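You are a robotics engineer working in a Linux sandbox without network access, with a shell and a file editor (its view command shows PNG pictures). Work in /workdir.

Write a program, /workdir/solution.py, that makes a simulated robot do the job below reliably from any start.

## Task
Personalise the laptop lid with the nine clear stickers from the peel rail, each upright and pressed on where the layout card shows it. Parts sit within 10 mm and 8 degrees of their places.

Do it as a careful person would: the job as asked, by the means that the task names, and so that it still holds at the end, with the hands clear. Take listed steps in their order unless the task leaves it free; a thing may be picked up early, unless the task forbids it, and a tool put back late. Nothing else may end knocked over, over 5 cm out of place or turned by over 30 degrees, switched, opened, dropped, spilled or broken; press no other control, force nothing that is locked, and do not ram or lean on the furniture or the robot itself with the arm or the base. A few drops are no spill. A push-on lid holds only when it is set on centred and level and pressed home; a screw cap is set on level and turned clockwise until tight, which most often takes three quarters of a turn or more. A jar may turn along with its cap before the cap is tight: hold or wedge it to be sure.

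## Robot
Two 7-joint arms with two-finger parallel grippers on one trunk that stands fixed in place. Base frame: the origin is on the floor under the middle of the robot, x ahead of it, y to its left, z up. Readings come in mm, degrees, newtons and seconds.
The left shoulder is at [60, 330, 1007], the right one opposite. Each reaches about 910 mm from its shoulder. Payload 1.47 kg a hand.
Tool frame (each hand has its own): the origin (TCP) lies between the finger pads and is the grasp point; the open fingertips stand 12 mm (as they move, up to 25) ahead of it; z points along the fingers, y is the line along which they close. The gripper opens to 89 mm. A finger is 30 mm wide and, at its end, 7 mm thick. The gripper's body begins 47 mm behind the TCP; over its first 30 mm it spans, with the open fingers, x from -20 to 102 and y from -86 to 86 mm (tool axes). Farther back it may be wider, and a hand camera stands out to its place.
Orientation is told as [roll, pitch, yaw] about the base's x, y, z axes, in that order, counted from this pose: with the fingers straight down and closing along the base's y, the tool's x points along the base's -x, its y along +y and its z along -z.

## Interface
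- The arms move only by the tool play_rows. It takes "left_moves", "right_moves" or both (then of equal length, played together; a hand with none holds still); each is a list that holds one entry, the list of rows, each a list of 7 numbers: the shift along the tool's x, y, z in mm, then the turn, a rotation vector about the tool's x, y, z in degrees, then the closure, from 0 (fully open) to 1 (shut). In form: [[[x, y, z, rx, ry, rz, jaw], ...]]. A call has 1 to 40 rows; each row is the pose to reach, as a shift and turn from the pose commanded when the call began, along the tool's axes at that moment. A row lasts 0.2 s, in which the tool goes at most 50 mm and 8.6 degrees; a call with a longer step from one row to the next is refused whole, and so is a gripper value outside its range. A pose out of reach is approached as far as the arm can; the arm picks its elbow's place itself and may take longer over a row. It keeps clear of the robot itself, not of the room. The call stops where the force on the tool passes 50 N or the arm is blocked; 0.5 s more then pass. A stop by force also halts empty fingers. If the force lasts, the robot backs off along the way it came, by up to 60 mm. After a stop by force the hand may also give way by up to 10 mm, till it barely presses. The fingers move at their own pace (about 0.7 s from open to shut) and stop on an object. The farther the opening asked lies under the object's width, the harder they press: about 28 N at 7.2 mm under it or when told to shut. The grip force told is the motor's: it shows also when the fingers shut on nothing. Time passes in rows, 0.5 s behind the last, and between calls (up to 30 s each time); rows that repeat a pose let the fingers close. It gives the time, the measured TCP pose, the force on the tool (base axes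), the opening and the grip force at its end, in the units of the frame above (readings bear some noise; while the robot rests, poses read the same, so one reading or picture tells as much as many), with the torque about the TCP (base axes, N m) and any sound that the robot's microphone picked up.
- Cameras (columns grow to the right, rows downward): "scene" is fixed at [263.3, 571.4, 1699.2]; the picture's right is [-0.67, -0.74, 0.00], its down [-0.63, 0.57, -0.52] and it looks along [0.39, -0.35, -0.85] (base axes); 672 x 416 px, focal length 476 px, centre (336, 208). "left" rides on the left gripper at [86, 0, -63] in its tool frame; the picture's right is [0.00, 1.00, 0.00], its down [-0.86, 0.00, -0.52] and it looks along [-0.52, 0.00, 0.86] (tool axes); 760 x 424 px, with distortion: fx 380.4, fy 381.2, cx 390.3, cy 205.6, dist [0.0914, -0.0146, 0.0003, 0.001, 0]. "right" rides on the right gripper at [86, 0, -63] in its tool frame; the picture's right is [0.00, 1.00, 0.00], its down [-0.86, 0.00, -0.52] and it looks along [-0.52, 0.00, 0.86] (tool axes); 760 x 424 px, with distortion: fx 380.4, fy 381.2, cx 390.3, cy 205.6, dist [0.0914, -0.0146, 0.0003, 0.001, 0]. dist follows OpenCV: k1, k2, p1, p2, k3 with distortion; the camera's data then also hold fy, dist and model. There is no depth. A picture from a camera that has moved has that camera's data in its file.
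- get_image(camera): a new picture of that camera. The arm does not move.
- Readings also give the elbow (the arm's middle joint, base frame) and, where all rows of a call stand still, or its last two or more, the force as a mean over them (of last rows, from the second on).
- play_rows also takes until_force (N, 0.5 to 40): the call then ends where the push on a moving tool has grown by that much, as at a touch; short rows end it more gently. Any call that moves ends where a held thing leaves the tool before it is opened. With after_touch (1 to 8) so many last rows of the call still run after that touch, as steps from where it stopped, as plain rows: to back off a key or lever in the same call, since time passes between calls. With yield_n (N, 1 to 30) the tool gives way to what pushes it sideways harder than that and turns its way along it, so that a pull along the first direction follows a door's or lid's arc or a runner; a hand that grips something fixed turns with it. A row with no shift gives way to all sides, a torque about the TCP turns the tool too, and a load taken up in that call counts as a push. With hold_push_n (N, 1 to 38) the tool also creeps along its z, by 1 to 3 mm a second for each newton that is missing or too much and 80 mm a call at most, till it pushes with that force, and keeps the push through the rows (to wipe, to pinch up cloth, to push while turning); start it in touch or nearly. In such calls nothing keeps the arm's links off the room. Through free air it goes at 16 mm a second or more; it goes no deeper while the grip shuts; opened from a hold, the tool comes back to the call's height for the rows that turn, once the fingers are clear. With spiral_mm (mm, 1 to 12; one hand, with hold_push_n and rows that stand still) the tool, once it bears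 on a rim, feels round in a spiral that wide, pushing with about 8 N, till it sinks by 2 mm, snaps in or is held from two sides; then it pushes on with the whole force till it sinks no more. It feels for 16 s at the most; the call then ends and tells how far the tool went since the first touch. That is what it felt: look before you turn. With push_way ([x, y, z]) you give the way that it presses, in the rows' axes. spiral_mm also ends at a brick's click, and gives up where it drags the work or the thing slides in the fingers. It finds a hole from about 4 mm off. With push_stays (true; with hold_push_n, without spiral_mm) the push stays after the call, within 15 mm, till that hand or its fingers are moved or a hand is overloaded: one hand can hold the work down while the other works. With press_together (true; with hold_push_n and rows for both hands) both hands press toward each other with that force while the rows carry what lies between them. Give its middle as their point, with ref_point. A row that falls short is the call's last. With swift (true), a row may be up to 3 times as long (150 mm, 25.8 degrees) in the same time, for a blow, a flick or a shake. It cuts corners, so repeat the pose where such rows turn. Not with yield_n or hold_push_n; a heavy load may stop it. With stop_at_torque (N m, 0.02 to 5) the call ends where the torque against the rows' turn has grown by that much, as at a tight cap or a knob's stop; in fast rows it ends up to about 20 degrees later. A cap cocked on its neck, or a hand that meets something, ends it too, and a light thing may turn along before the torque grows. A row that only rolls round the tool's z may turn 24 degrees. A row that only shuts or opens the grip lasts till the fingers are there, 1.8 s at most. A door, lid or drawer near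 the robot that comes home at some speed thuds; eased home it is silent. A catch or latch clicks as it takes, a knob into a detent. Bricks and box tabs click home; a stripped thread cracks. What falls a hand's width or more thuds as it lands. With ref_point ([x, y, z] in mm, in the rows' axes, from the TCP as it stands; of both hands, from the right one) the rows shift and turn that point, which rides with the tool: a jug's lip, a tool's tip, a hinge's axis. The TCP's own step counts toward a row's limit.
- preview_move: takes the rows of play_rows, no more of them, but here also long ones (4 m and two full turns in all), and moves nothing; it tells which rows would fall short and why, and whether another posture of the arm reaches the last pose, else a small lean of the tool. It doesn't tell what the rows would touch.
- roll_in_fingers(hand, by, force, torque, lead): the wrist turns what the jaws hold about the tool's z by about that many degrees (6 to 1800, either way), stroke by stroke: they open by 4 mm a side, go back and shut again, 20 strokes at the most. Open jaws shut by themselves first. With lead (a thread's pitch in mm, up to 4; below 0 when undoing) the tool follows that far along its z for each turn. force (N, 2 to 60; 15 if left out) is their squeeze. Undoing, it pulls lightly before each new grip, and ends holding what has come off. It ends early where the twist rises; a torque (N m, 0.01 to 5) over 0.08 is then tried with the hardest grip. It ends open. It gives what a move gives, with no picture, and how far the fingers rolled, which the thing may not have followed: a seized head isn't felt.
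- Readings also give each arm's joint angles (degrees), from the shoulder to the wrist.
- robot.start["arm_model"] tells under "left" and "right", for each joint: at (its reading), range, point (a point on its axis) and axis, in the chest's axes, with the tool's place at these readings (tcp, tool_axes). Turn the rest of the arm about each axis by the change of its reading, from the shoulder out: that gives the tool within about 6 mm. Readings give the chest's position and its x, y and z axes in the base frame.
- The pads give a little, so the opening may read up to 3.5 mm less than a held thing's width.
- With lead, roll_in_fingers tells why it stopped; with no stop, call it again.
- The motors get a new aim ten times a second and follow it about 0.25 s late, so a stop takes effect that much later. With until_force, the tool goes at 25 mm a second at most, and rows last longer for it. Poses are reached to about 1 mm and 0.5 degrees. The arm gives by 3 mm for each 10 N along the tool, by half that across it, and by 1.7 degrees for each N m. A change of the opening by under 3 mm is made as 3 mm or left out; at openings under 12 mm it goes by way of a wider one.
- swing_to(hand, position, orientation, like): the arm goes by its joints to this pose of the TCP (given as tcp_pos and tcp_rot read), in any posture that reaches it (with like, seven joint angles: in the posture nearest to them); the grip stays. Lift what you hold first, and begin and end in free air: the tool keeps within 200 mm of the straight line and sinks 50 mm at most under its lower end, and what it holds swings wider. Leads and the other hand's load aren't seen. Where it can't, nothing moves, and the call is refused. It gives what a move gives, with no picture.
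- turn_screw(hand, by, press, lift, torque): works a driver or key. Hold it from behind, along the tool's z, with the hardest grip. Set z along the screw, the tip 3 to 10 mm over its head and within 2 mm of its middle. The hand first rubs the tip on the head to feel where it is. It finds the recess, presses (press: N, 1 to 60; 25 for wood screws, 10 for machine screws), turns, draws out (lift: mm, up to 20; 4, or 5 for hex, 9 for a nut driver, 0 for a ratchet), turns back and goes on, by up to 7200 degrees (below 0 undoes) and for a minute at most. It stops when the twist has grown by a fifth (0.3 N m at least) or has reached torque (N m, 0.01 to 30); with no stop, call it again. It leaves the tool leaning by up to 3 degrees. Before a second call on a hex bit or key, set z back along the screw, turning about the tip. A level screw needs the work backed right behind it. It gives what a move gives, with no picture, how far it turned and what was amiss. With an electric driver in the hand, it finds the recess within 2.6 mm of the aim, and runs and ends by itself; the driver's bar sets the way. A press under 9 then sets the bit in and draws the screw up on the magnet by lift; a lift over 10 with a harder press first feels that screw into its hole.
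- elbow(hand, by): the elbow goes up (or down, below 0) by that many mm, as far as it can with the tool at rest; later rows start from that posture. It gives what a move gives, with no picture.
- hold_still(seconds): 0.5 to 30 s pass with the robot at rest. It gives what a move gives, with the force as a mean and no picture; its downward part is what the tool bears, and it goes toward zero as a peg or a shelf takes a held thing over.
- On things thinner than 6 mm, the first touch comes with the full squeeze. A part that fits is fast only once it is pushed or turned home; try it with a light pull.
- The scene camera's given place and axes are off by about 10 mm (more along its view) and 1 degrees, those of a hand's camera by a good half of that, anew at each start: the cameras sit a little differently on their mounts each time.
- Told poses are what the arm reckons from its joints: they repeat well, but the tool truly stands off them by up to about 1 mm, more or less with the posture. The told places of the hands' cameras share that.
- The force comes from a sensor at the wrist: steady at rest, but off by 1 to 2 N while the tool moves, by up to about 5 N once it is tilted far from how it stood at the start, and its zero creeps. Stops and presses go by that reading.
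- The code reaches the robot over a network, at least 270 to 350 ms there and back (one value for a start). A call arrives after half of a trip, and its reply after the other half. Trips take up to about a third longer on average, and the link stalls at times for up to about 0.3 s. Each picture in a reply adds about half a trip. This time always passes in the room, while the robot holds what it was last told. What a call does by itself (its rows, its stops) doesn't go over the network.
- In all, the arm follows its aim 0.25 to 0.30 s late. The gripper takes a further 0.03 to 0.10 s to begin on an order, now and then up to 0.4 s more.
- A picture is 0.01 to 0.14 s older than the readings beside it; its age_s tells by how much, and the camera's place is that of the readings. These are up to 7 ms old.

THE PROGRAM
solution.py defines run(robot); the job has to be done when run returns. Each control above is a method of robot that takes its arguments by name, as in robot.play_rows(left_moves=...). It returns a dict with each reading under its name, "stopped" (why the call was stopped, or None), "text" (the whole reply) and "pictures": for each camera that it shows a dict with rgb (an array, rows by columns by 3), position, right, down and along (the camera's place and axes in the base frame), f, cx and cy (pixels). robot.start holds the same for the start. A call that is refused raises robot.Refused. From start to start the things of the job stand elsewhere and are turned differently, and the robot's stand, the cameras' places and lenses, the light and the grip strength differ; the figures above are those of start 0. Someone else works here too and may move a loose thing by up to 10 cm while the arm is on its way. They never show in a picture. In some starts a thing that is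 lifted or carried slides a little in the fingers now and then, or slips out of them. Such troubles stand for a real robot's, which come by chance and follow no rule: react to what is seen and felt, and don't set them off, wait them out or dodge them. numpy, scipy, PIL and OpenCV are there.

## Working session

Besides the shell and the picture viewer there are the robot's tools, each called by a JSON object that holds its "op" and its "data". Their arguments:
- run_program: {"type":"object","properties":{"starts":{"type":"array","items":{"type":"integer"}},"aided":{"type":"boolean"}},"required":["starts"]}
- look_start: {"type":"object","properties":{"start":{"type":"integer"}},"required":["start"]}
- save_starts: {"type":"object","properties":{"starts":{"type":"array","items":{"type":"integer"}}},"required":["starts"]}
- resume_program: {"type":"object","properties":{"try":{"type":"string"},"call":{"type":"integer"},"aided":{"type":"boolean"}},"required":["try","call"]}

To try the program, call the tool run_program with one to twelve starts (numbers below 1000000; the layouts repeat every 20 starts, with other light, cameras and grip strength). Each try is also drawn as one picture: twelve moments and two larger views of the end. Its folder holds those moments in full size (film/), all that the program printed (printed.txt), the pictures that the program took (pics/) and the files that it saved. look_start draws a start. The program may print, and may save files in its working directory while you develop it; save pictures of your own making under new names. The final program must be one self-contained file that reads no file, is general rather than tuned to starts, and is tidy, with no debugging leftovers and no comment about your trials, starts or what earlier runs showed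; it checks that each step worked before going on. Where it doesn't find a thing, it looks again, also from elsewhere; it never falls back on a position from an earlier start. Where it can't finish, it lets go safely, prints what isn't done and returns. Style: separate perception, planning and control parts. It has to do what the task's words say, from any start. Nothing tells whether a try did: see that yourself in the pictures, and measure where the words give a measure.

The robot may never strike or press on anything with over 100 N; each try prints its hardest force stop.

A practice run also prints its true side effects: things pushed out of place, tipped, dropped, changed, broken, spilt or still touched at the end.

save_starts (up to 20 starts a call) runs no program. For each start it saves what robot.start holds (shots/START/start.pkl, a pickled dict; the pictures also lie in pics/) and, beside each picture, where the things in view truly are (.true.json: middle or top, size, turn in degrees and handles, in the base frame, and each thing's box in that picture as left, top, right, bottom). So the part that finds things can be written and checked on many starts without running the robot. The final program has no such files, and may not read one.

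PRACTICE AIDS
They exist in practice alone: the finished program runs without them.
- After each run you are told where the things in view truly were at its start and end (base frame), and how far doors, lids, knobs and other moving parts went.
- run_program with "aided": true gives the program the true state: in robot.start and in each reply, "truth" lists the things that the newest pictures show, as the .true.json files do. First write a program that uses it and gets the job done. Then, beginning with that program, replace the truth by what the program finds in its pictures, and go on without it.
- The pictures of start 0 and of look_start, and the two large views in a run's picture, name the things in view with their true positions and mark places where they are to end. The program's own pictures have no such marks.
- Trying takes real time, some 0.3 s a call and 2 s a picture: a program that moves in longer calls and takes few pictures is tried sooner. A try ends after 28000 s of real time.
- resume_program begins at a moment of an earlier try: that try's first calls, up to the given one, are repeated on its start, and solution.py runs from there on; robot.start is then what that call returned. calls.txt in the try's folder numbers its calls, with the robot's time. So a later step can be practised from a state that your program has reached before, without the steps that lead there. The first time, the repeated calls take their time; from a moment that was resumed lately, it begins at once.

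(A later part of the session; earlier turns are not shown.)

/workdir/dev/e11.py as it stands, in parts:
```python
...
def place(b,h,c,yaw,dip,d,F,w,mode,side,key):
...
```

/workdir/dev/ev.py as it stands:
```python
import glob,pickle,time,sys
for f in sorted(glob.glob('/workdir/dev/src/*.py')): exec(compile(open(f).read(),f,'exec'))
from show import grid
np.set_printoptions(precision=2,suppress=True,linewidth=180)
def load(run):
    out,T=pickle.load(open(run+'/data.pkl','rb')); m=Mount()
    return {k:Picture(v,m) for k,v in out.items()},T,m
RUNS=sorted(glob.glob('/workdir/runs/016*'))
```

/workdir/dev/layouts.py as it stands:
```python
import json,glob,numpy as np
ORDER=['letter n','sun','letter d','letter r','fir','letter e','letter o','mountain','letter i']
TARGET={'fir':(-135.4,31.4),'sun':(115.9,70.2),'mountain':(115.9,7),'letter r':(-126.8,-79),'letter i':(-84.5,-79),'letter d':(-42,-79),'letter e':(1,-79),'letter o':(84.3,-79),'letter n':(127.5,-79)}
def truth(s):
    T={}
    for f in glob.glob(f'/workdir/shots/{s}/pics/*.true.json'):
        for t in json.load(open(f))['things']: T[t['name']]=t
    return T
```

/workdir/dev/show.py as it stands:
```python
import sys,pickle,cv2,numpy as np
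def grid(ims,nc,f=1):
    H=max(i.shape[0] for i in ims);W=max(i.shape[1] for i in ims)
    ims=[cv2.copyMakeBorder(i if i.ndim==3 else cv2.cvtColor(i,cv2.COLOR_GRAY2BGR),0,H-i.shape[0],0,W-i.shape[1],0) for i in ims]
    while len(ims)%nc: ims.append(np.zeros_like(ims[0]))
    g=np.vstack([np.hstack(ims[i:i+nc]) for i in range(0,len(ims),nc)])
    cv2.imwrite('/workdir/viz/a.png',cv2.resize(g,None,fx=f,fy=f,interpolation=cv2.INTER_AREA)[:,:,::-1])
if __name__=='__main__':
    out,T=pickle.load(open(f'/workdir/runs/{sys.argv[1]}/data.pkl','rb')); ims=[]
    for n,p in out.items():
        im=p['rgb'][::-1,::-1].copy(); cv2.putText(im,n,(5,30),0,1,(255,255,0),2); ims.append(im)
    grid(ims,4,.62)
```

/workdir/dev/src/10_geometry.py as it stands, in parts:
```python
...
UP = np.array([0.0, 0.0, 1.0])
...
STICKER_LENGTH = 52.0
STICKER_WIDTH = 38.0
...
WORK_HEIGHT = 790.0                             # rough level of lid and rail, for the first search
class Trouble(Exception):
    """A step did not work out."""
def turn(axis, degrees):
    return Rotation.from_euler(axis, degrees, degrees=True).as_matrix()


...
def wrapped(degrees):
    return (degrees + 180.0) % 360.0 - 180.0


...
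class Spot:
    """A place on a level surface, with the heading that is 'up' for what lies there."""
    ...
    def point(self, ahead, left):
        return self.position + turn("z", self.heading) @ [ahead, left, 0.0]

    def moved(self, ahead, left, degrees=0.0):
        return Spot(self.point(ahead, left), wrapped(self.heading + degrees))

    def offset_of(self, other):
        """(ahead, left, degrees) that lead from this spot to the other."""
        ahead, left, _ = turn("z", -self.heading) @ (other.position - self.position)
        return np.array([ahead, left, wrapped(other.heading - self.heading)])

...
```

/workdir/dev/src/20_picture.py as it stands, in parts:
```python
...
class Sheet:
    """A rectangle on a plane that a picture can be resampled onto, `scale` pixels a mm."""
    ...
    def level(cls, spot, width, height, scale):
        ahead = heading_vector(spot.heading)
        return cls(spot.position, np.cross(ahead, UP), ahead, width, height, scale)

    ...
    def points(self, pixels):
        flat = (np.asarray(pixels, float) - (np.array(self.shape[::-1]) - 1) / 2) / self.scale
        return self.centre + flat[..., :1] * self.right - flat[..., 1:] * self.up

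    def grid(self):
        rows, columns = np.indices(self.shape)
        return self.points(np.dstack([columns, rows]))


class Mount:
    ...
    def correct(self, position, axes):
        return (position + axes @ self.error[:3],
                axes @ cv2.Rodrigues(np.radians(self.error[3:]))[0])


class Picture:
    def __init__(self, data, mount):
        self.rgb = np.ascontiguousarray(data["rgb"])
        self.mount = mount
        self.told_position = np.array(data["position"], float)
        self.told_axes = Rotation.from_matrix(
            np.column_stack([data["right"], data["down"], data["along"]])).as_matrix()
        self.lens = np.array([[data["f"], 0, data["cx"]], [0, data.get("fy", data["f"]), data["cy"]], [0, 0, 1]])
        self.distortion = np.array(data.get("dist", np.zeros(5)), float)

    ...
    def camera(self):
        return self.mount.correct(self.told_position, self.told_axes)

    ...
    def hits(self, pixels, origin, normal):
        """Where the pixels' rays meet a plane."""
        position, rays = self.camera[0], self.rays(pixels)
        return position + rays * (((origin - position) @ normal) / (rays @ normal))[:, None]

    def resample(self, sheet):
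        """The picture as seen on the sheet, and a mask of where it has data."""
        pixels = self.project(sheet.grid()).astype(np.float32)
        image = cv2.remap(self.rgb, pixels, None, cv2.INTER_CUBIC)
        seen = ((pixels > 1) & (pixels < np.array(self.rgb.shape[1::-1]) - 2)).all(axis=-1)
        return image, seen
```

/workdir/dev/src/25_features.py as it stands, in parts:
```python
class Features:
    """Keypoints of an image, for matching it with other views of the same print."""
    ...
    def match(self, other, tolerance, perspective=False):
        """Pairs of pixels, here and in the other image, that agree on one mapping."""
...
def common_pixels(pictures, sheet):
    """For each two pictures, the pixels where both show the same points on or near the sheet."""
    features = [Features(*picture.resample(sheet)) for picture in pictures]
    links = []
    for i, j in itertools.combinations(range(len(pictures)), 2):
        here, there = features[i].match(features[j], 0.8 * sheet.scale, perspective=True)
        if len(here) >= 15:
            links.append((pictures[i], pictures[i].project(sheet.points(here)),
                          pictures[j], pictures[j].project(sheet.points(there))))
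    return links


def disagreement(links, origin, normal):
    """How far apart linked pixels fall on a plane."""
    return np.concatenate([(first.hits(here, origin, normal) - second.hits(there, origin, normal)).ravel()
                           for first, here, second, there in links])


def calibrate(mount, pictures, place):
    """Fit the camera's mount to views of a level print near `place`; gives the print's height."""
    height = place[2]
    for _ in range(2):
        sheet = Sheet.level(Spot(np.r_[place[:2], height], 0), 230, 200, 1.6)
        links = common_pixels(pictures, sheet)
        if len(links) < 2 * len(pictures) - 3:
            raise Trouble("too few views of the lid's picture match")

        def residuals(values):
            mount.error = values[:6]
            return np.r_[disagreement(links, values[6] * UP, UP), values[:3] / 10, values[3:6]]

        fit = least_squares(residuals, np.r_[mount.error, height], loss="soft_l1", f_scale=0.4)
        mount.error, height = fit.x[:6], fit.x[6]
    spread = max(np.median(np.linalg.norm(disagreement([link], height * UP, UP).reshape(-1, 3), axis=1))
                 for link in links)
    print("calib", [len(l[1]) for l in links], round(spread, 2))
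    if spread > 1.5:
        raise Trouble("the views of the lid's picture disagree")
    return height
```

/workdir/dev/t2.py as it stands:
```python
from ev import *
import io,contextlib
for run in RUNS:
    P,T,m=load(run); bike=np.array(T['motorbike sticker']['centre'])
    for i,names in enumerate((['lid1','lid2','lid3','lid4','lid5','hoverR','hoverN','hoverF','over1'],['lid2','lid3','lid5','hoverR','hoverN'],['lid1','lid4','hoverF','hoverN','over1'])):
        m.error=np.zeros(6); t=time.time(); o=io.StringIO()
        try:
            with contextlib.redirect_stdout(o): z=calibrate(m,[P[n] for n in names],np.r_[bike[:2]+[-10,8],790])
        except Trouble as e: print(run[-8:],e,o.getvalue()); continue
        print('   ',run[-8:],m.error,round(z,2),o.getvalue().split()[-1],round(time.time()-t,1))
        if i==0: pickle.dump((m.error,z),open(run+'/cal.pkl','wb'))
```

```bash
cd /workdir/dev; cat > t3.py <<'EOF'
from ev import *
for run in RUNS:
    P,T,m=load(run); bike=np.array(T['motorbike sticker']['centre']); m.error,z=pickle.load(open(run+'/cal.pkl','rb'))
    names=['lid1','lid2','lid3','lid4','lid5','hoverR','hoverN','hoverF','over1']; pics=[P[n] for n in names]
    links=common_pixels(pics,Sheet.level(Spot(np.r_[bike[:2],z],0),170,130,1.6))
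    links=[(a,p[::max(1,len(p)//25)],b,q[::max(1,len(p)//25)]) for a,p,b,q in links]
    base=[(p.told_position.copy(),p.told_axes.copy(),p.lens.copy(),p.distortion.copy()) for p in pics]; e0=m.error.copy()
    for intr in (0,1):
        def res(v):
            m.error=v[:6]; w=v[11:].reshape(-1,6)
            for p,b,u in zip(pics,base,w):
                Rr=cv2.Rodrigues(np.radians(u[3:]))[0]
                p.told_position=b[0]+u[:3]; p.told_axes=Rr@b[1]
                p.lens=b[2]+intr*np.array([[v[7],0,v[8]],[0,v[7],v[9]],[0,0,0]]); p.distortion=b[3]+intr*np.array([v[10]/100,0,0,0,0])
            return np.r_[disagreement(links,v[6]*UP,UP)/.5,v[:3]/6,v[3:6]/.6,v[7:11]/5,(w/[.6,.6,.6,.1,.1,.1]).ravel()]
        f=least_squares(res,np.r_[e0,z,np.zeros(4+6*len(pics))],max_nfev=8)
        w=f.x[11:].reshape(-1,6); res(f.x)
        print(run[-7:],f.x[:7],f.x[7:11] if intr else '','rms %.3f'%np.sqrt(np.mean(disagreement(links,f.x[6]*UP,UP)**2)*1.5),w[:,:3].std().round(2),w[:,3:].std().round(3))
EOF
python t3.py
```

```text
_start1 [  3.07  -2.74  -8.11   0.43   0.64  -0.6  777.51]  rms 0.191 0.14 0.027
_start1 [  2.97  -2.89  -8.17   0.42   0.58  -0.62 777.42] [ 0.68 -0.51 -0.04  0.2 ] rms 0.190 0.15 0.027
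start10 [ -3.37  -1.46   5.48   0.11  -0.34   0.59 777.97]  rms 0.232 0.23 0.026
start10 [ -3.49  -1.65   5.6    0.18  -0.41   0.58 777.88] [ 0.25 -0.7  -0.65  0.16] rms 0.231 0.22 0.024
start13 [  2.42  -6.26   6.95   0.07   0.05   0.35 779.58]  rms 0.237 0.15 0.035
start13 [  2.2   -6.19   6.83   0.02  -0.03   0.32 779.72] [ 0.02 -0.92  0.43  0.15] rms 0.236 0.15 0.034
start14 [ -4.58  -4.22  -2.28  -0.27   0.2    0.02 776.96]  rms 0.259 0.21 0.034
start14 [ -4.69  -4.25  -2.74  -0.39   0.18  -0.   776.91] [ 1.55 -0.28  0.99  0.27] rms 0.258 0.22 0.037
start16 [  2.17  -1.69 -11.75  -0.46  -0.41   0.36 778.09]  rms 0.212 0.19 0.024
start16 [  2.21  -1.76 -11.66  -0.42  -0.4    0.36 778.05] [ 0.05  0.11 -0.3  -0.03] rms 0.212 0.19 0.025
_start4 [  1.49   8.05  -5.27   0.22  -0.1   -0.21 777.34]  rms 0.233 0.18 0.026
_start4 [  1.27   7.8   -5.38   0.21  -0.19  -0.23 777.13] [ 0.52 -1.   -0.09  0.04] rms 0.232 0.19 0.024
_start6 [  0.08   2.73  -5.24  -0.64  -0.4    0.33 778.  ]  rms 0.213 0.13 0.025
_start6 [  0.07   2.56  -5.07  -0.56  -0.41   0.33 777.88] [ 0.31 -0.09 -0.65 -0.11] rms 0.212 0.15 0.025
_start9 [ -2.3    7.6   -3.2    0.59  -0.34   0.31 777.31]  rms 0.204 0.11 0.016
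_start9 [ -2.35   7.46  -3.32   0.55  -0.37   0.31 777.06] [ 1.31 -0.21  0.35  0.1 ] rms 0.203 0.13 0.019
```

```bash
cd /workdir/dev; python - <<'EOF'
s=open('src/20_picture.py').read()
s=s.replace("""        self.mount = mount
""","""        self.mount = mount
        self.slack = np.zeros(3)        # how far the arm stood off its reckoning
""").replace("self.mount.correct(self.told_position, self.told_axes)","self.mount.correct(self.told_position + self.slack, self.told_axes)")
open('src/20_picture.py','w').write(s)
s=open('src/25_features.py').read()
a=s.index("def calibrate")
s=s[:a]+'''def calibrate(mount, pictures, place):
    """Fit the camera's mount to views of a level print near `place`; gives the print's height."""
    height = place[2]
    for _ in range(2):
        links = common_pixels(pictures, Sheet.level(Spot(np.r_[place[:2], height], 0), 210, 180, 1.6))
        if len(links) < 2 * len(pictures) - 3:
            raise Trouble("too few views of the lid's picture match")

        def residuals(values):
            mount.error = values[:6]
            for picture, slack in zip(pictures, values[7:].reshape(-1, 3)):
                picture.slack = slack
            return np.r_[2 * disagreement(links, values[6] * UP, UP), values[:3] / 8, values[3:6], 2 * values[7:]]

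        fit = least_squares(residuals, np.r_[mount.error, height, np.zeros(3 * len(pictures))],
                            loss="soft_l1", max_nfev=30)
        misfit, height = np.median(np.abs(residuals(fit.x))), fit.x[6]
    print("calib", [len(l[1]) for l in links], round(misfit, 2), np.abs(fit.x[7:]).max().round(2))
    if misfit > 1 or np.abs(fit.x[7:]).max() > 3:
        mount.error = np.zeros(6)
        raise Trouble("the views of the lid's picture disagree")
    return height
'''
s=s.replace("""        if len(here) >= 15:
""","""        if len(here) >= 15:
            some = np.linspace(0, len(here) - 1, min(len(here), 50)).astype(int)
            here, there = here[some], there[some]
""")
open('src/25_features.py','w').write(s)
EOF
cat > src/30_card.py <<'EOF'


def disc(radius):
    return cv2.getStructuringElement(cv2.MORPH_ELLIPSE, (2 * round(radius) + 1,) * 2)


def plain_marks(image, scale):
    """Sticker-sized coloured marks that stand alone on a plain ground; `scale` in pixels a mm.

    Gives their boxes (left, top, right, bottom) and the image divided by its ground.
    """
    smooth = cv2.GaussianBlur(image, (0, 0), 0.7)
    ground = cv2.medianBlur(image, 2 * round(40 * scale) + 1) + np.float32(8)
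    ratio = (smooth + np.float32(8)) / ground
    coloured = (np.ptp(ratio, axis=2) > 0.2) & (np.ptp(ground, axis=2) < 0.3 * ground.max(axis=2))
    marked = np.abs(ratio - 1).max(axis=2) > 0.15
    joined = cv2.morphologyEx(coloured.astype(np.uint8), cv2.MORPH_CLOSE, disc(4 * scale))
    count, labels, stats, _ = cv2.connectedComponentsWithStats(joined)
    boxes = []
    for label in range(1, count):
        size = stats[label, 2:4] / scale
        if not (14 < size.max() < 1.1 * STICKER_LENGTH and size.min() > 3):
            continue
        near = cv2.dilate((labels == label).astype(np.uint8), disc(8 * scale))
        ring = cv2.dilate(near, disc(4 * scale)) > near
        if marked[ring].mean() < 0.2:
            pieces = cv2.connectedComponents((marked & (near > 0)).astype(np.uint8))[1]
            rows, columns = np.nonzero(np.isin(pieces, pieces[(labels == label) & (pieces > 0)]))
            boxes.append([columns.min(), rows.min(), columns.max(), rows.max()])
    return np.array(boxes, float).reshape(-1, 4), (image + np.float32(8)) / ground


def find_card(picture):
    """Rough middle of the layout card: the largest group of marks on a plain ground, or None."""
    boxes, _ = plain_marks(picture.rgb, 0.5)
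    if len(boxes) < 5:
        return None
    middles = (boxes[:, :2] + boxes[:, 2:]) / 2
    close = np.linalg.norm(middles[:, None] - middles, axis=2) < 150
    group = middles[close[close.sum(axis=1).argmax()]]
    if len(group) < 5:
        return None
    middle = (group.min(axis=0) + group.max(axis=0)) / 2
    return picture.hits([middle], (WORK_HEIGHT + 25) * UP, UP)[0]
EOF
cat > t4.py <<'EOF'
from ev import *
ims=[]
for run in RUNS:
    P,T,m=load(run); t=time.time()
    b,_=plain_marks(P['over1'].rgb,.5); c=find_card(P['over1'])
    print(run[-7:],len(b),c,T['layout card']['centre'],find_card(P['over2']),round(time.time()-t,2))
    im=P['over1'].rgb.copy()
    for l,tp,r,bt in b.astype(int): cv2.rectangle(im,(l-1,tp-1),(r+1,bt+1),(0,255,255),1)
    ims.append(im[::-1,::-1][20:260,220:560].copy())
grid(ims,4,1.3)
EOF
python t4.py; sed -i 's/o.getvalue().split()\[-1\]/o.getvalue().split()[-2:]/' t2.py; python t2.py
```

```text
_start1 20 [935.28 489.48 815.  ] [940.0, 390.0, 829.0] [938.86 351.47 815.  ] 0.77
start10 17 [892.39 397.36 815.  ] [925.0, 390.0, 829.0] [929.26 360.43 815.  ] 0.69
start13 18 [902.09 440.17 815.  ] [950.0, 443.0, 829.0] None 0.66
start14 17 [904.07 390.38 815.  ] [937.0, 389.0, 829.0] [922.91 328.97 815.  ] 0.66
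start16 15 [940.91 353.49 815.  ] [976.0, 340.0, 829.0] [904.79 304.19 815.  ] 0.69
_start4 11 [866.79 281.7  815.  ] [909.0, 288.0, 829.0] [919.11 316.83 815.  ] 0.65
_start6 15 [890.4  387.61 815.  ] [940.0, 390.0, 829.0] [904.   345.73 815.  ] 0.55
_start9 19 [916.2  422.26 815.  ] [890.0, 390.0, 829.0] [869.42 338.91 815.  ] 0.59
    6_start1 [ 3.04 -2.31 -8.63  0.46  0.67 -0.66] 778.08 ['0.08', '0.6'] 5.5
    6_start1 [ 3.39 -2.26 -9.23  0.47  0.63 -0.64] 778.26 ['0.08', '0.17'] 1.5
    6_start1 [ 3.03 -3.12 -6.65  0.5   0.64 -0.63] 775.9 ['0.09', '0.34'] 1.3
    _start10 [-3.21 -1.01  5.19  0.18 -0.37  0.64] 778.05 ['0.1', '0.56'] 5.6
    _start10 [-3.07 -0.76  4.13  0.16 -0.36  0.61] 778.65 ['0.09', '0.23'] 1.3
    _start10 [-3.22 -1.09  5.82  0.19 -0.39  0.64] 777.55 ['0.12', '0.33'] 1.5
    _start13 [ 2.34 -6.86  7.6   0.06  0.07  0.26] 778.65 ['0.1', '0.56'] 4.5
    _start13 [ 2.27 -6.45  7.16  0.04  0.09  0.25] 779.3 ['0.11', '0.27'] 1.2
    _start13 [ 2.19 -5.97  5.83  0.06  0.14  0.21] 780.53 ['0.11', '0.41'] 1.1
    _start14 [-4.47 -4.02 -2.29 -0.23  0.19 -0.04] 776.99 ['0.12', '0.35'] 5.1
    _start14 [-4.28 -3.6  -2.9  -0.23  0.14 -0.01] 777.47 ['0.12', '0.34'] 1.3
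    _start14 [-4.4  -4.18 -2.3  -0.24  0.19 -0.09] 776.83 ['0.15', '0.32'] 1.3
    _start16 [  2.6   -1.48 -12.33  -0.47  -0.52   0.46] 778.64 ['0.09', '0.61'] 5.8
    _start16 [  2.26  -2.03 -11.97  -0.47  -0.45   0.42] 777.46 ['0.09', '0.44'] 1.7
    _start16 [  2.25  -1.88 -11.75  -0.47  -0.42   0.34] 777.54 ['0.11', '0.56'] 1.5
    6_start4 [ 1.67  8.47 -5.96  0.24 -0.13 -0.16] 777.84 ['0.1', '0.6'] 4.8
    6_start4 [ 1.32  8.38 -6.14  0.25 -0.05 -0.17] 777.52 ['0.1', '0.27'] 1.1
    6_start4 [ 1.64  7.4  -4.1   0.24 -0.15 -0.22] 775.59 ['0.11', '0.41'] 1.2
    6_start6 [ 0.4   2.66 -5.24 -0.64 -0.46  0.36] 777.79 ['0.1', '0.29'] 5.8
    6_start6 [ 0.38  2.9  -5.47 -0.6  -0.48  0.41] 777.82 ['0.1', '0.36'] 1.2
    6_start6 [ 0.3   2.64 -5.13 -0.62 -0.42  0.32] 777.62 ['0.11', '0.34'] 1.3
    6_start9 [-2.43  7.69 -3.41  0.6  -0.3   0.26] 777.39 ['0.1', '0.24'] 4.5
6_start9 too few views of the lid's picture match 
6_start9 too few views of the lid's picture match 
```

View /workdir/viz/a.png

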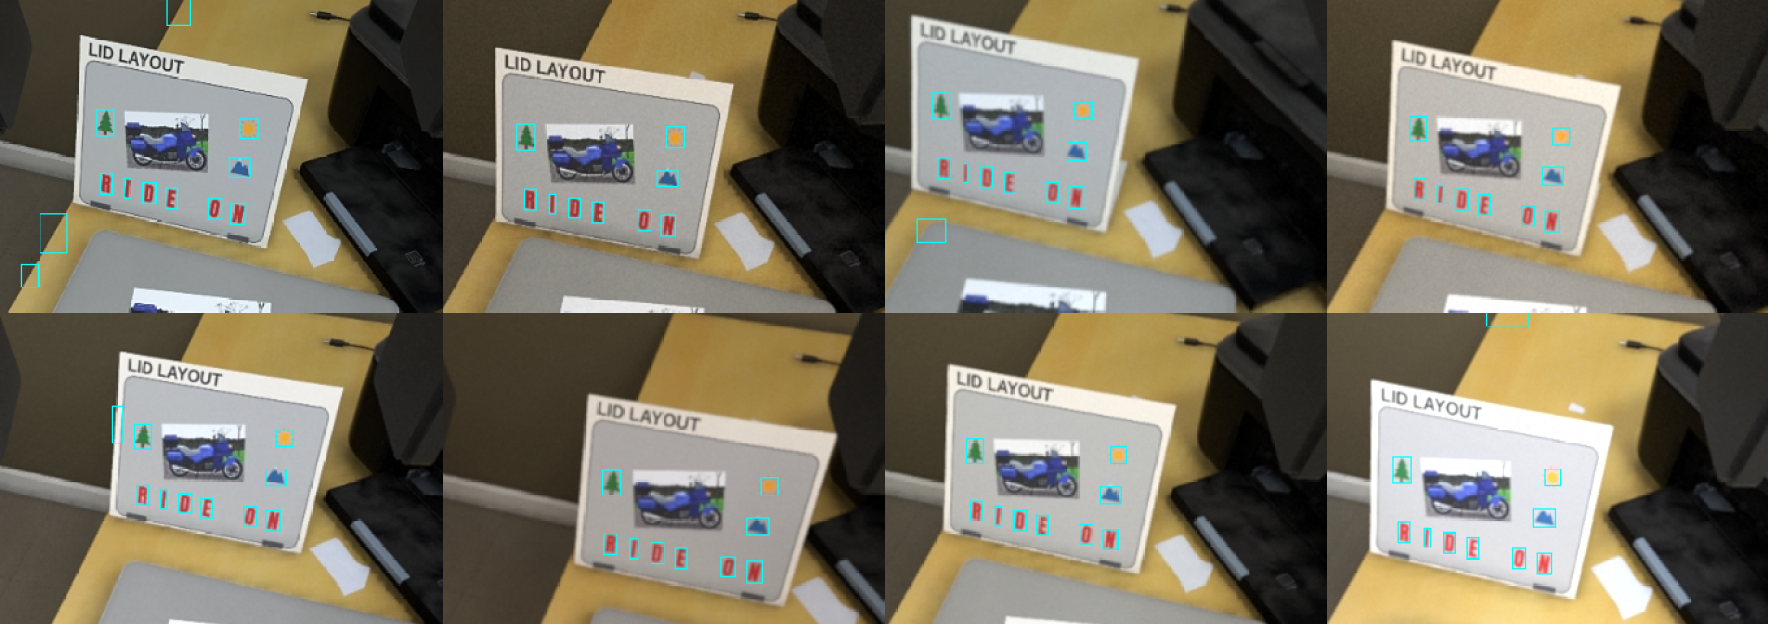

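```bash
cd /workdir/dev; python - <<'EOF'
s=open('src/30_card.py').read()
s=s.replace("""        ring = cv2.dilate(near, disc(4 * scale)) > near
        if marked[ring].mean() < 0.2:
""","""        ring = smooth[cv2.dilate(near, disc(4 * scale)) > near] + np.float32(8)
        if (np.abs(ring / np.median(ring, axis=0) - 1).max(axis=1) > 0.15).mean() < 0.2:
""")
s+='''

def chroma(image):
    """Colour without brightness, as a complex number whose angle is the hue."""
    red, green, blue = np.moveaxis(image.astype(np.float32), -1, 0)
    return (red - (green + blue) / 2) + 0.866j * (green - blue)


class Motif:
    """What is printed on one sticker, as the card shows it, and where it belongs on the lid."""
    SCALE = 2.0

    def __init__(self, number, patch, white, place):
        self.number, self.white, self.place = number, white, place
        colours = chroma(patch)
        total = (colours * np.abs(colours)).sum()
        self.hue = total / abs(total)
        self.shape = self.ink(colours)

    def __str__(self):
        ahead, left = self.place
        return f"sticker {self.number + 1} (place: {ahead:.0f} mm up, {left:.0f} mm left of the lid's picture)"

    def ink(self, colours):
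        aligned = colours * np.conj(self.hue)
        return np.maximum(aligned.real - 1.5 * np.abs(aligned.imag), 0).astype(np.float32)

    def response(self, image, seen, scale, rows=slice(None)):
        """Likeness to the motif (or to some rows of it) for each place in a resampled image."""
        ink = self.ink(chroma(image / self.white)) * seen
        shape = cv2.resize(self.shape, None, fx=scale / self.SCALE, fy=scale / self.SCALE, interpolation=cv2.INTER_AREA)
        height = len(shape)
        first, last, _ = rows.indices(height)
        ink, shape = ink[first:len(ink) - height + last], shape[first:last]
        likeness = cv2.matchTemplate(ink, shape, cv2.TM_CCOEFF_NORMED)
        strength = cv2.matchTemplate(ink, shape / shape.sum(), cv2.TM_CCORR)
        return likeness * np.minimum(strength / 15, 1)


def peak_of(response):
    """Height and sub-pixel place (from the middle; right, down) of the highest point."""
    row, column = np.unravel_index(response.argmax(), response.shape)
    place = np.array([column, row], float)
    for axis, (line, at) in enumerate(((response[row], column), (response[:, column], row))):
        if 0 < at < len(line) - 1:
            place[axis] += (line[at + 1] - line[at - 1]) / (2 * (2 * line[at] - line[at - 1] - line[at + 1]) + 1e-9)
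    return float(response[row, column]), place - (np.array(response.shape[::-1]) - 1) / 2


def match_motif(picture, motif, spot, reach, turns=(0,), rows=slice(None)):
    """Best likeness to the motif within `reach` of a spot, and the spot where it is found."""
    best = (-1.0, spot)
    for degrees in turns:
        turned = spot.moved(0, 0, degrees)
        sheet = Sheet.level(turned, STICKER_WIDTH + 2 * reach, STICKER_LENGTH + 2 * reach, Motif.SCALE)
        score, (right, down) = peak_of(motif.response(*picture.resample(sheet), Motif.SCALE, rows))
        if score > best[0]:
            best = score, turned.moved(-down / Motif.SCALE, -right / Motif.SCALE)
    return best


def upright_sheet(centre, normal, width, height, scale):
    """A sheet on a standing plane whose normal points to the viewer."""
    right = np.cross(UP, normal) / np.linalg.norm(np.cross(UP, normal))
    return Sheet(centre, right, np.cross(normal, right), width, height, scale)


def fit_card(pictures, rough_middle):
    """The card's plane, from two views of it."""
    centre, normal = rough_middle, turn("y", -25) @ [-1.0, 0.0, 0.0]
    for _ in range(2):
        sheet = upright_sheet(centre, normal, 260, 170, 2.0)
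        links = common_pixels(pictures, sheet)
        if not links:
            raise Trouble("the views of the layout card do not match")

        def plane(values):
            tilted = normal + values[1] * sheet.right + values[2] * sheet.up
            return centre + values[0] * normal, tilted / np.linalg.norm(tilted)

        fit = least_squares(lambda values: disagreement(links, *plane(values)), np.zeros(3), loss="soft_l1")
        origin, normal = plane(fit.x)
        centre = links[0][0].hits(links[0][1], origin, normal).mean(axis=0)
    return upright_sheet(centre, normal, 260, 170, 2.0)


def find_print(card_picture, rough_card, picture):
    """Rough middle of the print that is already on the lid and that the card shows too, or None."""
    card = Features(*card_picture.resample(upright_sheet(rough_card, turn("y", -25) @ [-1.0, 0, 0], 260, 170, 1.5)))
    middle = picture.hits([picture.lens[:2, 2] - [0, 60]], WORK_HEIGHT * UP, UP)[0]
    sheet = Sheet.level(Spot(middle, 0), 800, 700, 1.0)
    image, seen = picture.resample(sheet)
    off_card = (sheet.grid() - rough_card)[..., 0] < -70
    _, there = card.match(Features(image, seen & off_card), 4)
    if len(there) < 10 or np.ptp(there, axis=0).min() < 40:
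        return None
    return sheet.points((there.min(axis=0) + there.max(axis=0)) / 2)


def similarity(source, target):
    """Least-squares turn and scale (as a complex factor) and the two means, for pixel pairs."""
    source, target = source @ [1, 1j], target @ [1, 1j]
    a, b = source - source.mean(), target - target.mean()
    return (b * a.conj()).sum() / (a * a.conj()).sum().real, source.mean(), target.mean()


class Lid:
    """The laptop lid, known by the print on it; `spot` is the print's middle, headed as on the card."""

    def __init__(self, top_view, middle, card_picture, card):
        sheet = Sheet.level(Spot(middle, 0), 240, 240, 1.4)
        on_card, on_lid = Features(*card_picture.resample(card)).match(Features(*top_view.resample(sheet)), 2)
        if len(on_card) < 20:
            raise Trouble("the card's picture does not match the lid")
        factor, card_mean, lid_mean = similarity(on_card, on_lid)
        self.spot = Spot(sheet.points([lid_mean.real, lid_mean.imag]), -np.degrees(np.angle(factor)))
        shrink = sheet.scale / (abs(factor) * card.scale)
        self.on_card = Sheet(card.points([card_mean.real, card_mean.imag]), shrink * card.right, shrink * card.up,
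                             400, 300, Motif.SCALE)
        self.sheet = Sheet.level(self.spot, 180, 140, 1.6)
        self.features = Features(*top_view.resample(self.sheet))
        print("lid matches", len(on_card), "shrink", round(shrink, 4))

    def locate(self, picture, reach):
        """Where a picture shows the lid's spot, within about `reach` of the last one; or None."""
        sheet = Sheet.level(self.spot, self.sheet.width + 2 * reach, self.sheet.height + 2 * reach, self.sheet.scale)
        known, found = self.features.match(Features(*picture.resample(sheet)), 2.5)
        if len(known) < 15:
            return None
        factor, known_mean, found_mean = similarity(known, found)
        if abs(abs(factor) - 1) > 0.04:
            return None
        middle = found_mean + factor / abs(factor) * ((np.array(self.sheet.shape[::-1]) - 1) / 2 @ [1, 1j] - known_mean)
        return Spot(sheet.points([middle.real, middle.imag]), wrapped(self.spot.heading - np.degrees(np.angle(factor))))

    def place_of(self, motif):
        return self.spot.moved(*motif.place)


def read_layout(card_picture, lid):
    """The motifs that the card shows around the lid's print."""
    image, seen = card_picture.resample(lid.on_card)
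    boxes, ratio = plain_marks(image, Motif.SCALE)
    size = round(STICKER_WIDTH * Motif.SCALE), round(STICKER_LENGTH * Motif.SCALE)
    motifs = []
    for box in boxes:
        middle = (box[:2] + box[2:]) / 2
        if seen[int(box[1]):int(box[3]), int(box[0]):int(box[2])].all():
            ground = np.median(cv2.getRectSubPix(image, size, tuple(middle)).reshape(-1, 3), axis=0)
            patch = cv2.getRectSubPix(image, size, tuple(middle))
            border = np.concatenate([patch[:6].reshape(-1, 3), patch[-6:].reshape(-1, 3)])
            white = (np.median(border, axis=0) / np.median(border, axis=0).mean()).astype(np.float32)
            right, down = (middle - (np.array(lid.on_card.shape[::-1]) - 1) / 2) / Motif.SCALE
            motifs.append(Motif(len(motifs), patch / white, white, (-down, -right)))
    return motifs
'''
s=s.replace("""            ground = np.median(cv2.getRectSubPix(image, size, tuple(middle)).reshape(-1, 3), axis=0)
""","")
open('src/30_card.py','w').write(s)
EOF
cat > t5.py <<'EOF'
from ev import *
from layouts import TARGET
ims=[]
for run in RUNS:
    P,T,m=load(run); t=time.time(); c=find_card(P['over1']); b=find_print(P['card1'],c,P['over1'])
    print(run[-7:],len(plain_marks(P['over1'].rgb,.5)[0]),c,T['layout card']['centre'],b,T['motorbike sticker']['centre'])
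    m.error,z=pickle.load(open(run+'/cal.pkl','rb'))
    card=fit_card([P['card2'],P['card3']],c); n=np.cross(card.right,card.up)
    lid=Lid(P['lid3'],np.r_[b[:2],z],P['card1'],card); M=read_layout(P['card1'],lid)
    lap=Spot(np.array(T['laptop lid']['centre'],float),T['laptop']['yaw']-90)
    print('   normal',n,'heading',round(lid.spot.heading,2),len(M),' '.join(str(np.round(lap.offset_of(lid.place_of(k))[:2],1)) for k in sorted(M,key=lambda k:k.place[1])),round(time.time()-t,1))
    print('   track',[ (k,None if (s:=lid.locate(P[k],40)) is None else np.round(lid.spot.offset_of(s),1).tolist()) for k in('lid1','lid2','hoverR','hoverN','hoverS','over1')])
    ims.append(P['card1'].resample(lid.on_card)[0])
grid(ims,4,.5)
EOF
python t5.py
```

```text
_start1 10 [919.08 378.29 815.  ] [940.0, 390.0, 829.0] None [716.0, 307.0, 778.0]Traceback (most recent call last):
  File "/workdir/dev/t5.py", line 9, in <module>
    lid=Lid(P['lid3'],np.r_[b[:2],z],P['card1'],card); M=read_layout(P['card1'],lid)
                            ~^^^^
TypeError: 'NoneType' object is not subscriptable
```

View /workdir/viz/a.png

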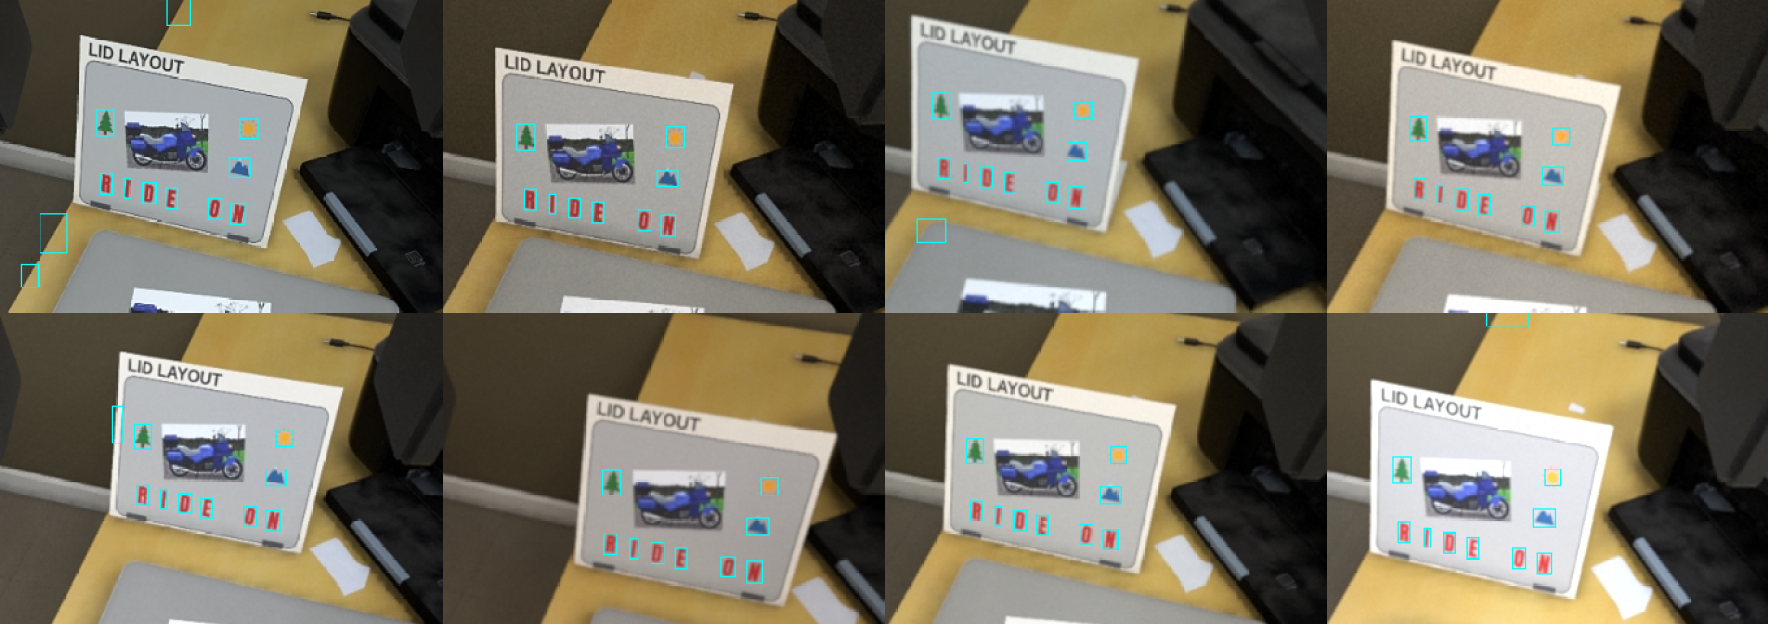

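```bash
cd /workdir/dev; ls; ls src; cat mk2.sh; cat src/10_geometry.py src/20_picture.py
```

```text
d1.py
e1.py
e10.py
e11.py
e2.py
e3.py
e4.py
e5.py
e6.py
e7.py
e8.py
e9.py
ev.py
kin.py
layouts.py
lib.py
mk.sh
mk2.sh
mont.py
reach.py
show.py
src
t1.py
t2.py
t3.py
t4.py
t5.py
vis.py
10_geometry.py
20_picture.py
25_features.py
30_card.py
50_control.py
#!/bin/bash
cat /workdir/dev/src/*.py "$@" > /workdir/solution.py
import itertools
from dataclasses import dataclass

import cv2
import numpy as np
from scipy.optimize import least_squares, linear_sum_assignment
from scipy.spatial.transform import Rotation

# ----------------------------------------------------------------------------
# Dimensions and geometry (mm, degrees, newtons; base frame unless stated)
# ----------------------------------------------------------------------------

UP = np.array([0.0, 0.0, 1.0])
FINGERS_DOWN = np.diag([-1.0, 1.0, -1.0])       # tool axes at roll = pitch = yaw = 0
FINGERTIP = 24.2                                # from the TCP to the nearly shut tips
FINGER_THICKNESS = 7.0
FULL_OPENING = 89.0
CAMERA_SEAT = np.array([86.0, 0.0, -63.0])      # hand camera, tool frame
CAMERA_CLEAR_RAY = np.array([-0.40, 0.0, 0.917])

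STICKER_LENGTH = 52.0
STICKER_WIDTH = 38.0
TAB = STICKER_LENGTH / 3                        # the end part that folds up in the fingers
GRIP_DEPTH = 14.0
WORK_HEIGHT = 790.0                             # rough level of lid and rail, for the first search


class Trouble(Exception):
    """A step did not work out."""


def turn(axis, degrees):
    return Rotation.from_euler(axis, degrees, degrees=True).as_matrix()


def heading_vector(heading):
    return turn("z", heading)[:, 0]


def heading_of(vector):
    return float(np.degrees(np.arctan2(vector[1], vector[0])))


def wrapped(degrees):
    return (degrees + 180.0) % 360.0 - 180.0


def hand_axes(heading, dip, spin):
    """Fingers point along `heading`, `dip` below level.

    `spin` puts the camera behind (0), to the right (90), ahead (180) or to the left (-90).
    """
    return turn("z", heading) @ turn("y", dip - 90) @ turn("z", spin) @ FINGERS_DOWN


@dataclass
class Pose:
    position: np.ndarray
    axes: np.ndarray

    def shifted(self, shift):
        return Pose(self.position + shift, self.axes)

    def turn_to(self, other):
        """Rotation vector to the other pose, in this pose's axes."""
        return Rotation.from_matrix(self.axes.T @ other.axes).as_rotvec(degrees=True)

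    def is_near(self, other, mm, degrees):
        return (np.linalg.norm(other.position - self.position) < mm
                and np.linalg.norm(self.turn_to(other)) < degrees)


@dataclass
class Spot:
    """A place on a level surface, with the heading that is 'up' for what lies there."""
    position: np.ndarray
    heading: float

    def point(self, ahead, left):
        return self.position + turn("z", self.heading) @ [ahead, left, 0.0]

    def moved(self, ahead, left, degrees=0.0):
        return Spot(self.point(ahead, left), wrapped(self.heading + degrees))

    def offset_of(self, other):
        """(ahead, left, degrees) that lead from this spot to the other."""
        ahead, left, _ = turn("z", -self.heading) @ (other.position - self.position)
        return np.array([ahead, left, wrapped(other.heading - self.heading)])

    def is_near(self, other, mm, degrees):
        offset = self.offset_of(other)
        return np.hypot(*offset[:2]) < mm and abs(offset[2]) < degrees


class Kinematics:
    """The joints of one arm, from the model that the robot tells."""

    def __init__(self, start, side):
        model = start["arm_model"][side]
        chest, origin = np.array(start["chest axes"]).T, np.array(start["chest position"])
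        self.rest = np.array(model["at"], float)
        self.limits = np.array(model["range"], float)
        self.points = np.array(model["point"]) @ chest.T + origin
        axes = np.array(model["axis"]) @ chest.T
        self.axes = axes / np.linalg.norm(axes, axis=1, keepdims=True)
        tool_axes = Rotation.from_matrix(chest @ np.array(model["tool_axes"]).T).as_matrix()
        self.tool = Pose(chest @ model["tcp"] + origin, tool_axes)

    def forward(self, joints):
        """The tool's pose and the Jacobian (turns weighted as a 300 mm lever)."""
        turns = Rotation.from_rotvec(self.axes * (joints - self.rest)[:, None], degrees=True).as_matrix()
        rotation, shift = np.eye(3), np.zeros(3)
        points, axes = np.empty((7, 3)), np.empty((7, 3))
        for i in range(7):
            points[i], axes[i] = rotation @ self.points[i] + shift, rotation @ self.axes[i]
            rotation = rotation @ turns[i]
            shift = points[i] - rotation @ self.points[i]
        pose = Pose(rotation @ self.tool.position + shift, rotation @ self.tool.axes)
        return pose, np.vstack([np.cross(axes, pose.position - points).T, 300 * axes.T])

    def solve(self, goal, seed):
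        joints = np.array(seed, float)
        for _ in range(40):
            pose, jacobian = self.forward(joints)
            error = np.r_[goal.position - pose.position, 300 * cv2.Rodrigues(goal.axes @ pose.axes.T)[0].ravel()]
            if np.abs(error).max() < 0.5:
                return joints
            step = np.degrees(jacobian.T @ np.linalg.solve(jacobian @ jacobian.T + 100 * np.eye(6), error))
            joints = np.clip(joints + step * min(1, 30 / np.abs(step).max()), *(self.limits + [6, -6]).T)
        return None

    def strain(self, joints):
        """Low for postures far from the joints' ends and from singularities, with the elbow up."""
        room = np.minimum(joints - self.limits[:, 0], self.limits[:, 1] - joints)
        dexterity = np.linalg.svd(self.forward(joints)[1], compute_uv=False)[-1]
        return np.sum((15 / room) ** 2) + (60 / dexterity) ** 2 + (joints[2] / 50) ** 2

    def posture(self, poses, current=None):
        """Easiest joint angles at the first pose from which the others follow, or None."""
        base = heading_of(poses[0].position - self.points[1]) * self.axes[0, 2]
        best, lowest = None, np.inf
        for wrist, bend, roll in itertools.product((-100, 0, 100), (50, -50), (-90, 90)):
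            chain = [np.array([base, 10, 0, 110, wrist, bend, roll], float)]
            for pose in poses:
                chain.append(self.solve(pose, chain[-1]))
                if chain[-1] is None:
                    break
            else:
                cost = max(self.strain(joints) for joints in chain[1:])
                if current is not None:
                    cost += np.abs(chain[1] - current).max() / 150
                if cost < lowest:
                    best, lowest = chain[1], cost
        return best


# ----------------------------------------------------------------------------
# Perception
# ----------------------------------------------------------------------------

@dataclass
class Sheet:
    """A rectangle on a plane that a picture can be resampled onto, `scale` pixels a mm."""
    centre: np.ndarray
    right: np.ndarray
    up: np.ndarray
    width: float
    height: float
    scale: float

    @classmethod
    def level(cls, spot, width, height, scale):
        ahead = heading_vector(spot.heading)
        return cls(spot.position, np.cross(ahead, UP), ahead, width, height, scale)

    @property
    def shape(self):
        return round(self.height * self.scale), round(self.width * self.scale)

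    def points(self, pixels):
        flat = (np.asarray(pixels, float) - (np.array(self.shape[::-1]) - 1) / 2) / self.scale
        return self.centre + flat[..., :1] * self.right - flat[..., 1:] * self.up

    def grid(self):
        rows, columns = np.indices(self.shape)
        return self.points(np.dstack([columns, rows]))


class Mount:
    """How a hand camera truly sits, against its told place: shift and turn in its own axes."""

    def __init__(self):
        self.error = np.zeros(6)

    def correct(self, position, axes):
        return (position + axes @ self.error[:3],
                axes @ cv2.Rodrigues(np.radians(self.error[3:]))[0])


class Picture:
    def __init__(self, data, mount):
        self.rgb = np.ascontiguousarray(data["rgb"])
        self.mount = mount
        self.slack = np.zeros(3)        # how far the arm stood off its reckoning
        self.told_position = np.array(data["position"], float)
        self.told_axes = Rotation.from_matrix(
            np.column_stack([data["right"], data["down"], data["along"]])).as_matrix()
        self.lens = np.array([[data["f"], 0, data["cx"]], [0, data.get("fy", data["f"]), data["cy"]], [0, 0, 1]])
        self.distortion = np.array(data.get("dist", np.zeros(5)), float)

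    @property
    def camera(self):
        return self.mount.correct(self.told_position + self.slack, self.told_axes)

    def project(self, points):
        """Pixels of points; those far outside the view get pixels outside the picture."""
        position, axes = self.camera
        local = (np.asarray(points, float) - position) @ axes
        depth = np.maximum(local[..., 2], 1e-3)
        x, y = np.clip(local[..., 0] / depth, -1.3, 1.3), np.clip(local[..., 1] / depth, -1.0, 1.0)
        k1, k2, p1, p2, k3 = self.distortion
        r2 = x * x + y * y
        gain = 1 + r2 * (k1 + r2 * (k2 + r2 * k3))
        bent = np.stack([x * gain + 2 * p1 * x * y + p2 * (r2 + 2 * x * x),
                         y * gain + 2 * p2 * x * y + p1 * (r2 + 2 * y * y)], axis=-1)
        return bent * np.diag(self.lens)[:2] + self.lens[:2, 2]

    def rays(self, pixels):
        flat = cv2.undistortPoints(np.asarray(pixels, float).reshape(-1, 1, 2), self.lens, self.distortion)
        return np.c_[flat[:, 0], np.ones(len(flat))] @ self.camera[1].T

    def hits(self, pixels, origin, normal):
        """Where the pixels' rays meet a plane."""
        position, rays = self.camera[0], self.rays(pixels)
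        return position + rays * (((origin - position) @ normal) / (rays @ normal))[:, None]

    def resample(self, sheet):
        """The picture as seen on the sheet, and a mask of where it has data."""
        pixels = self.project(sheet.grid()).astype(np.float32)
        image = cv2.remap(self.rgb, pixels, None, cv2.INTER_CUBIC)
        seen = ((pixels > 1) & (pixels < np.array(self.rgb.shape[1::-1]) - 2)).all(axis=-1)
        return image, seen
```

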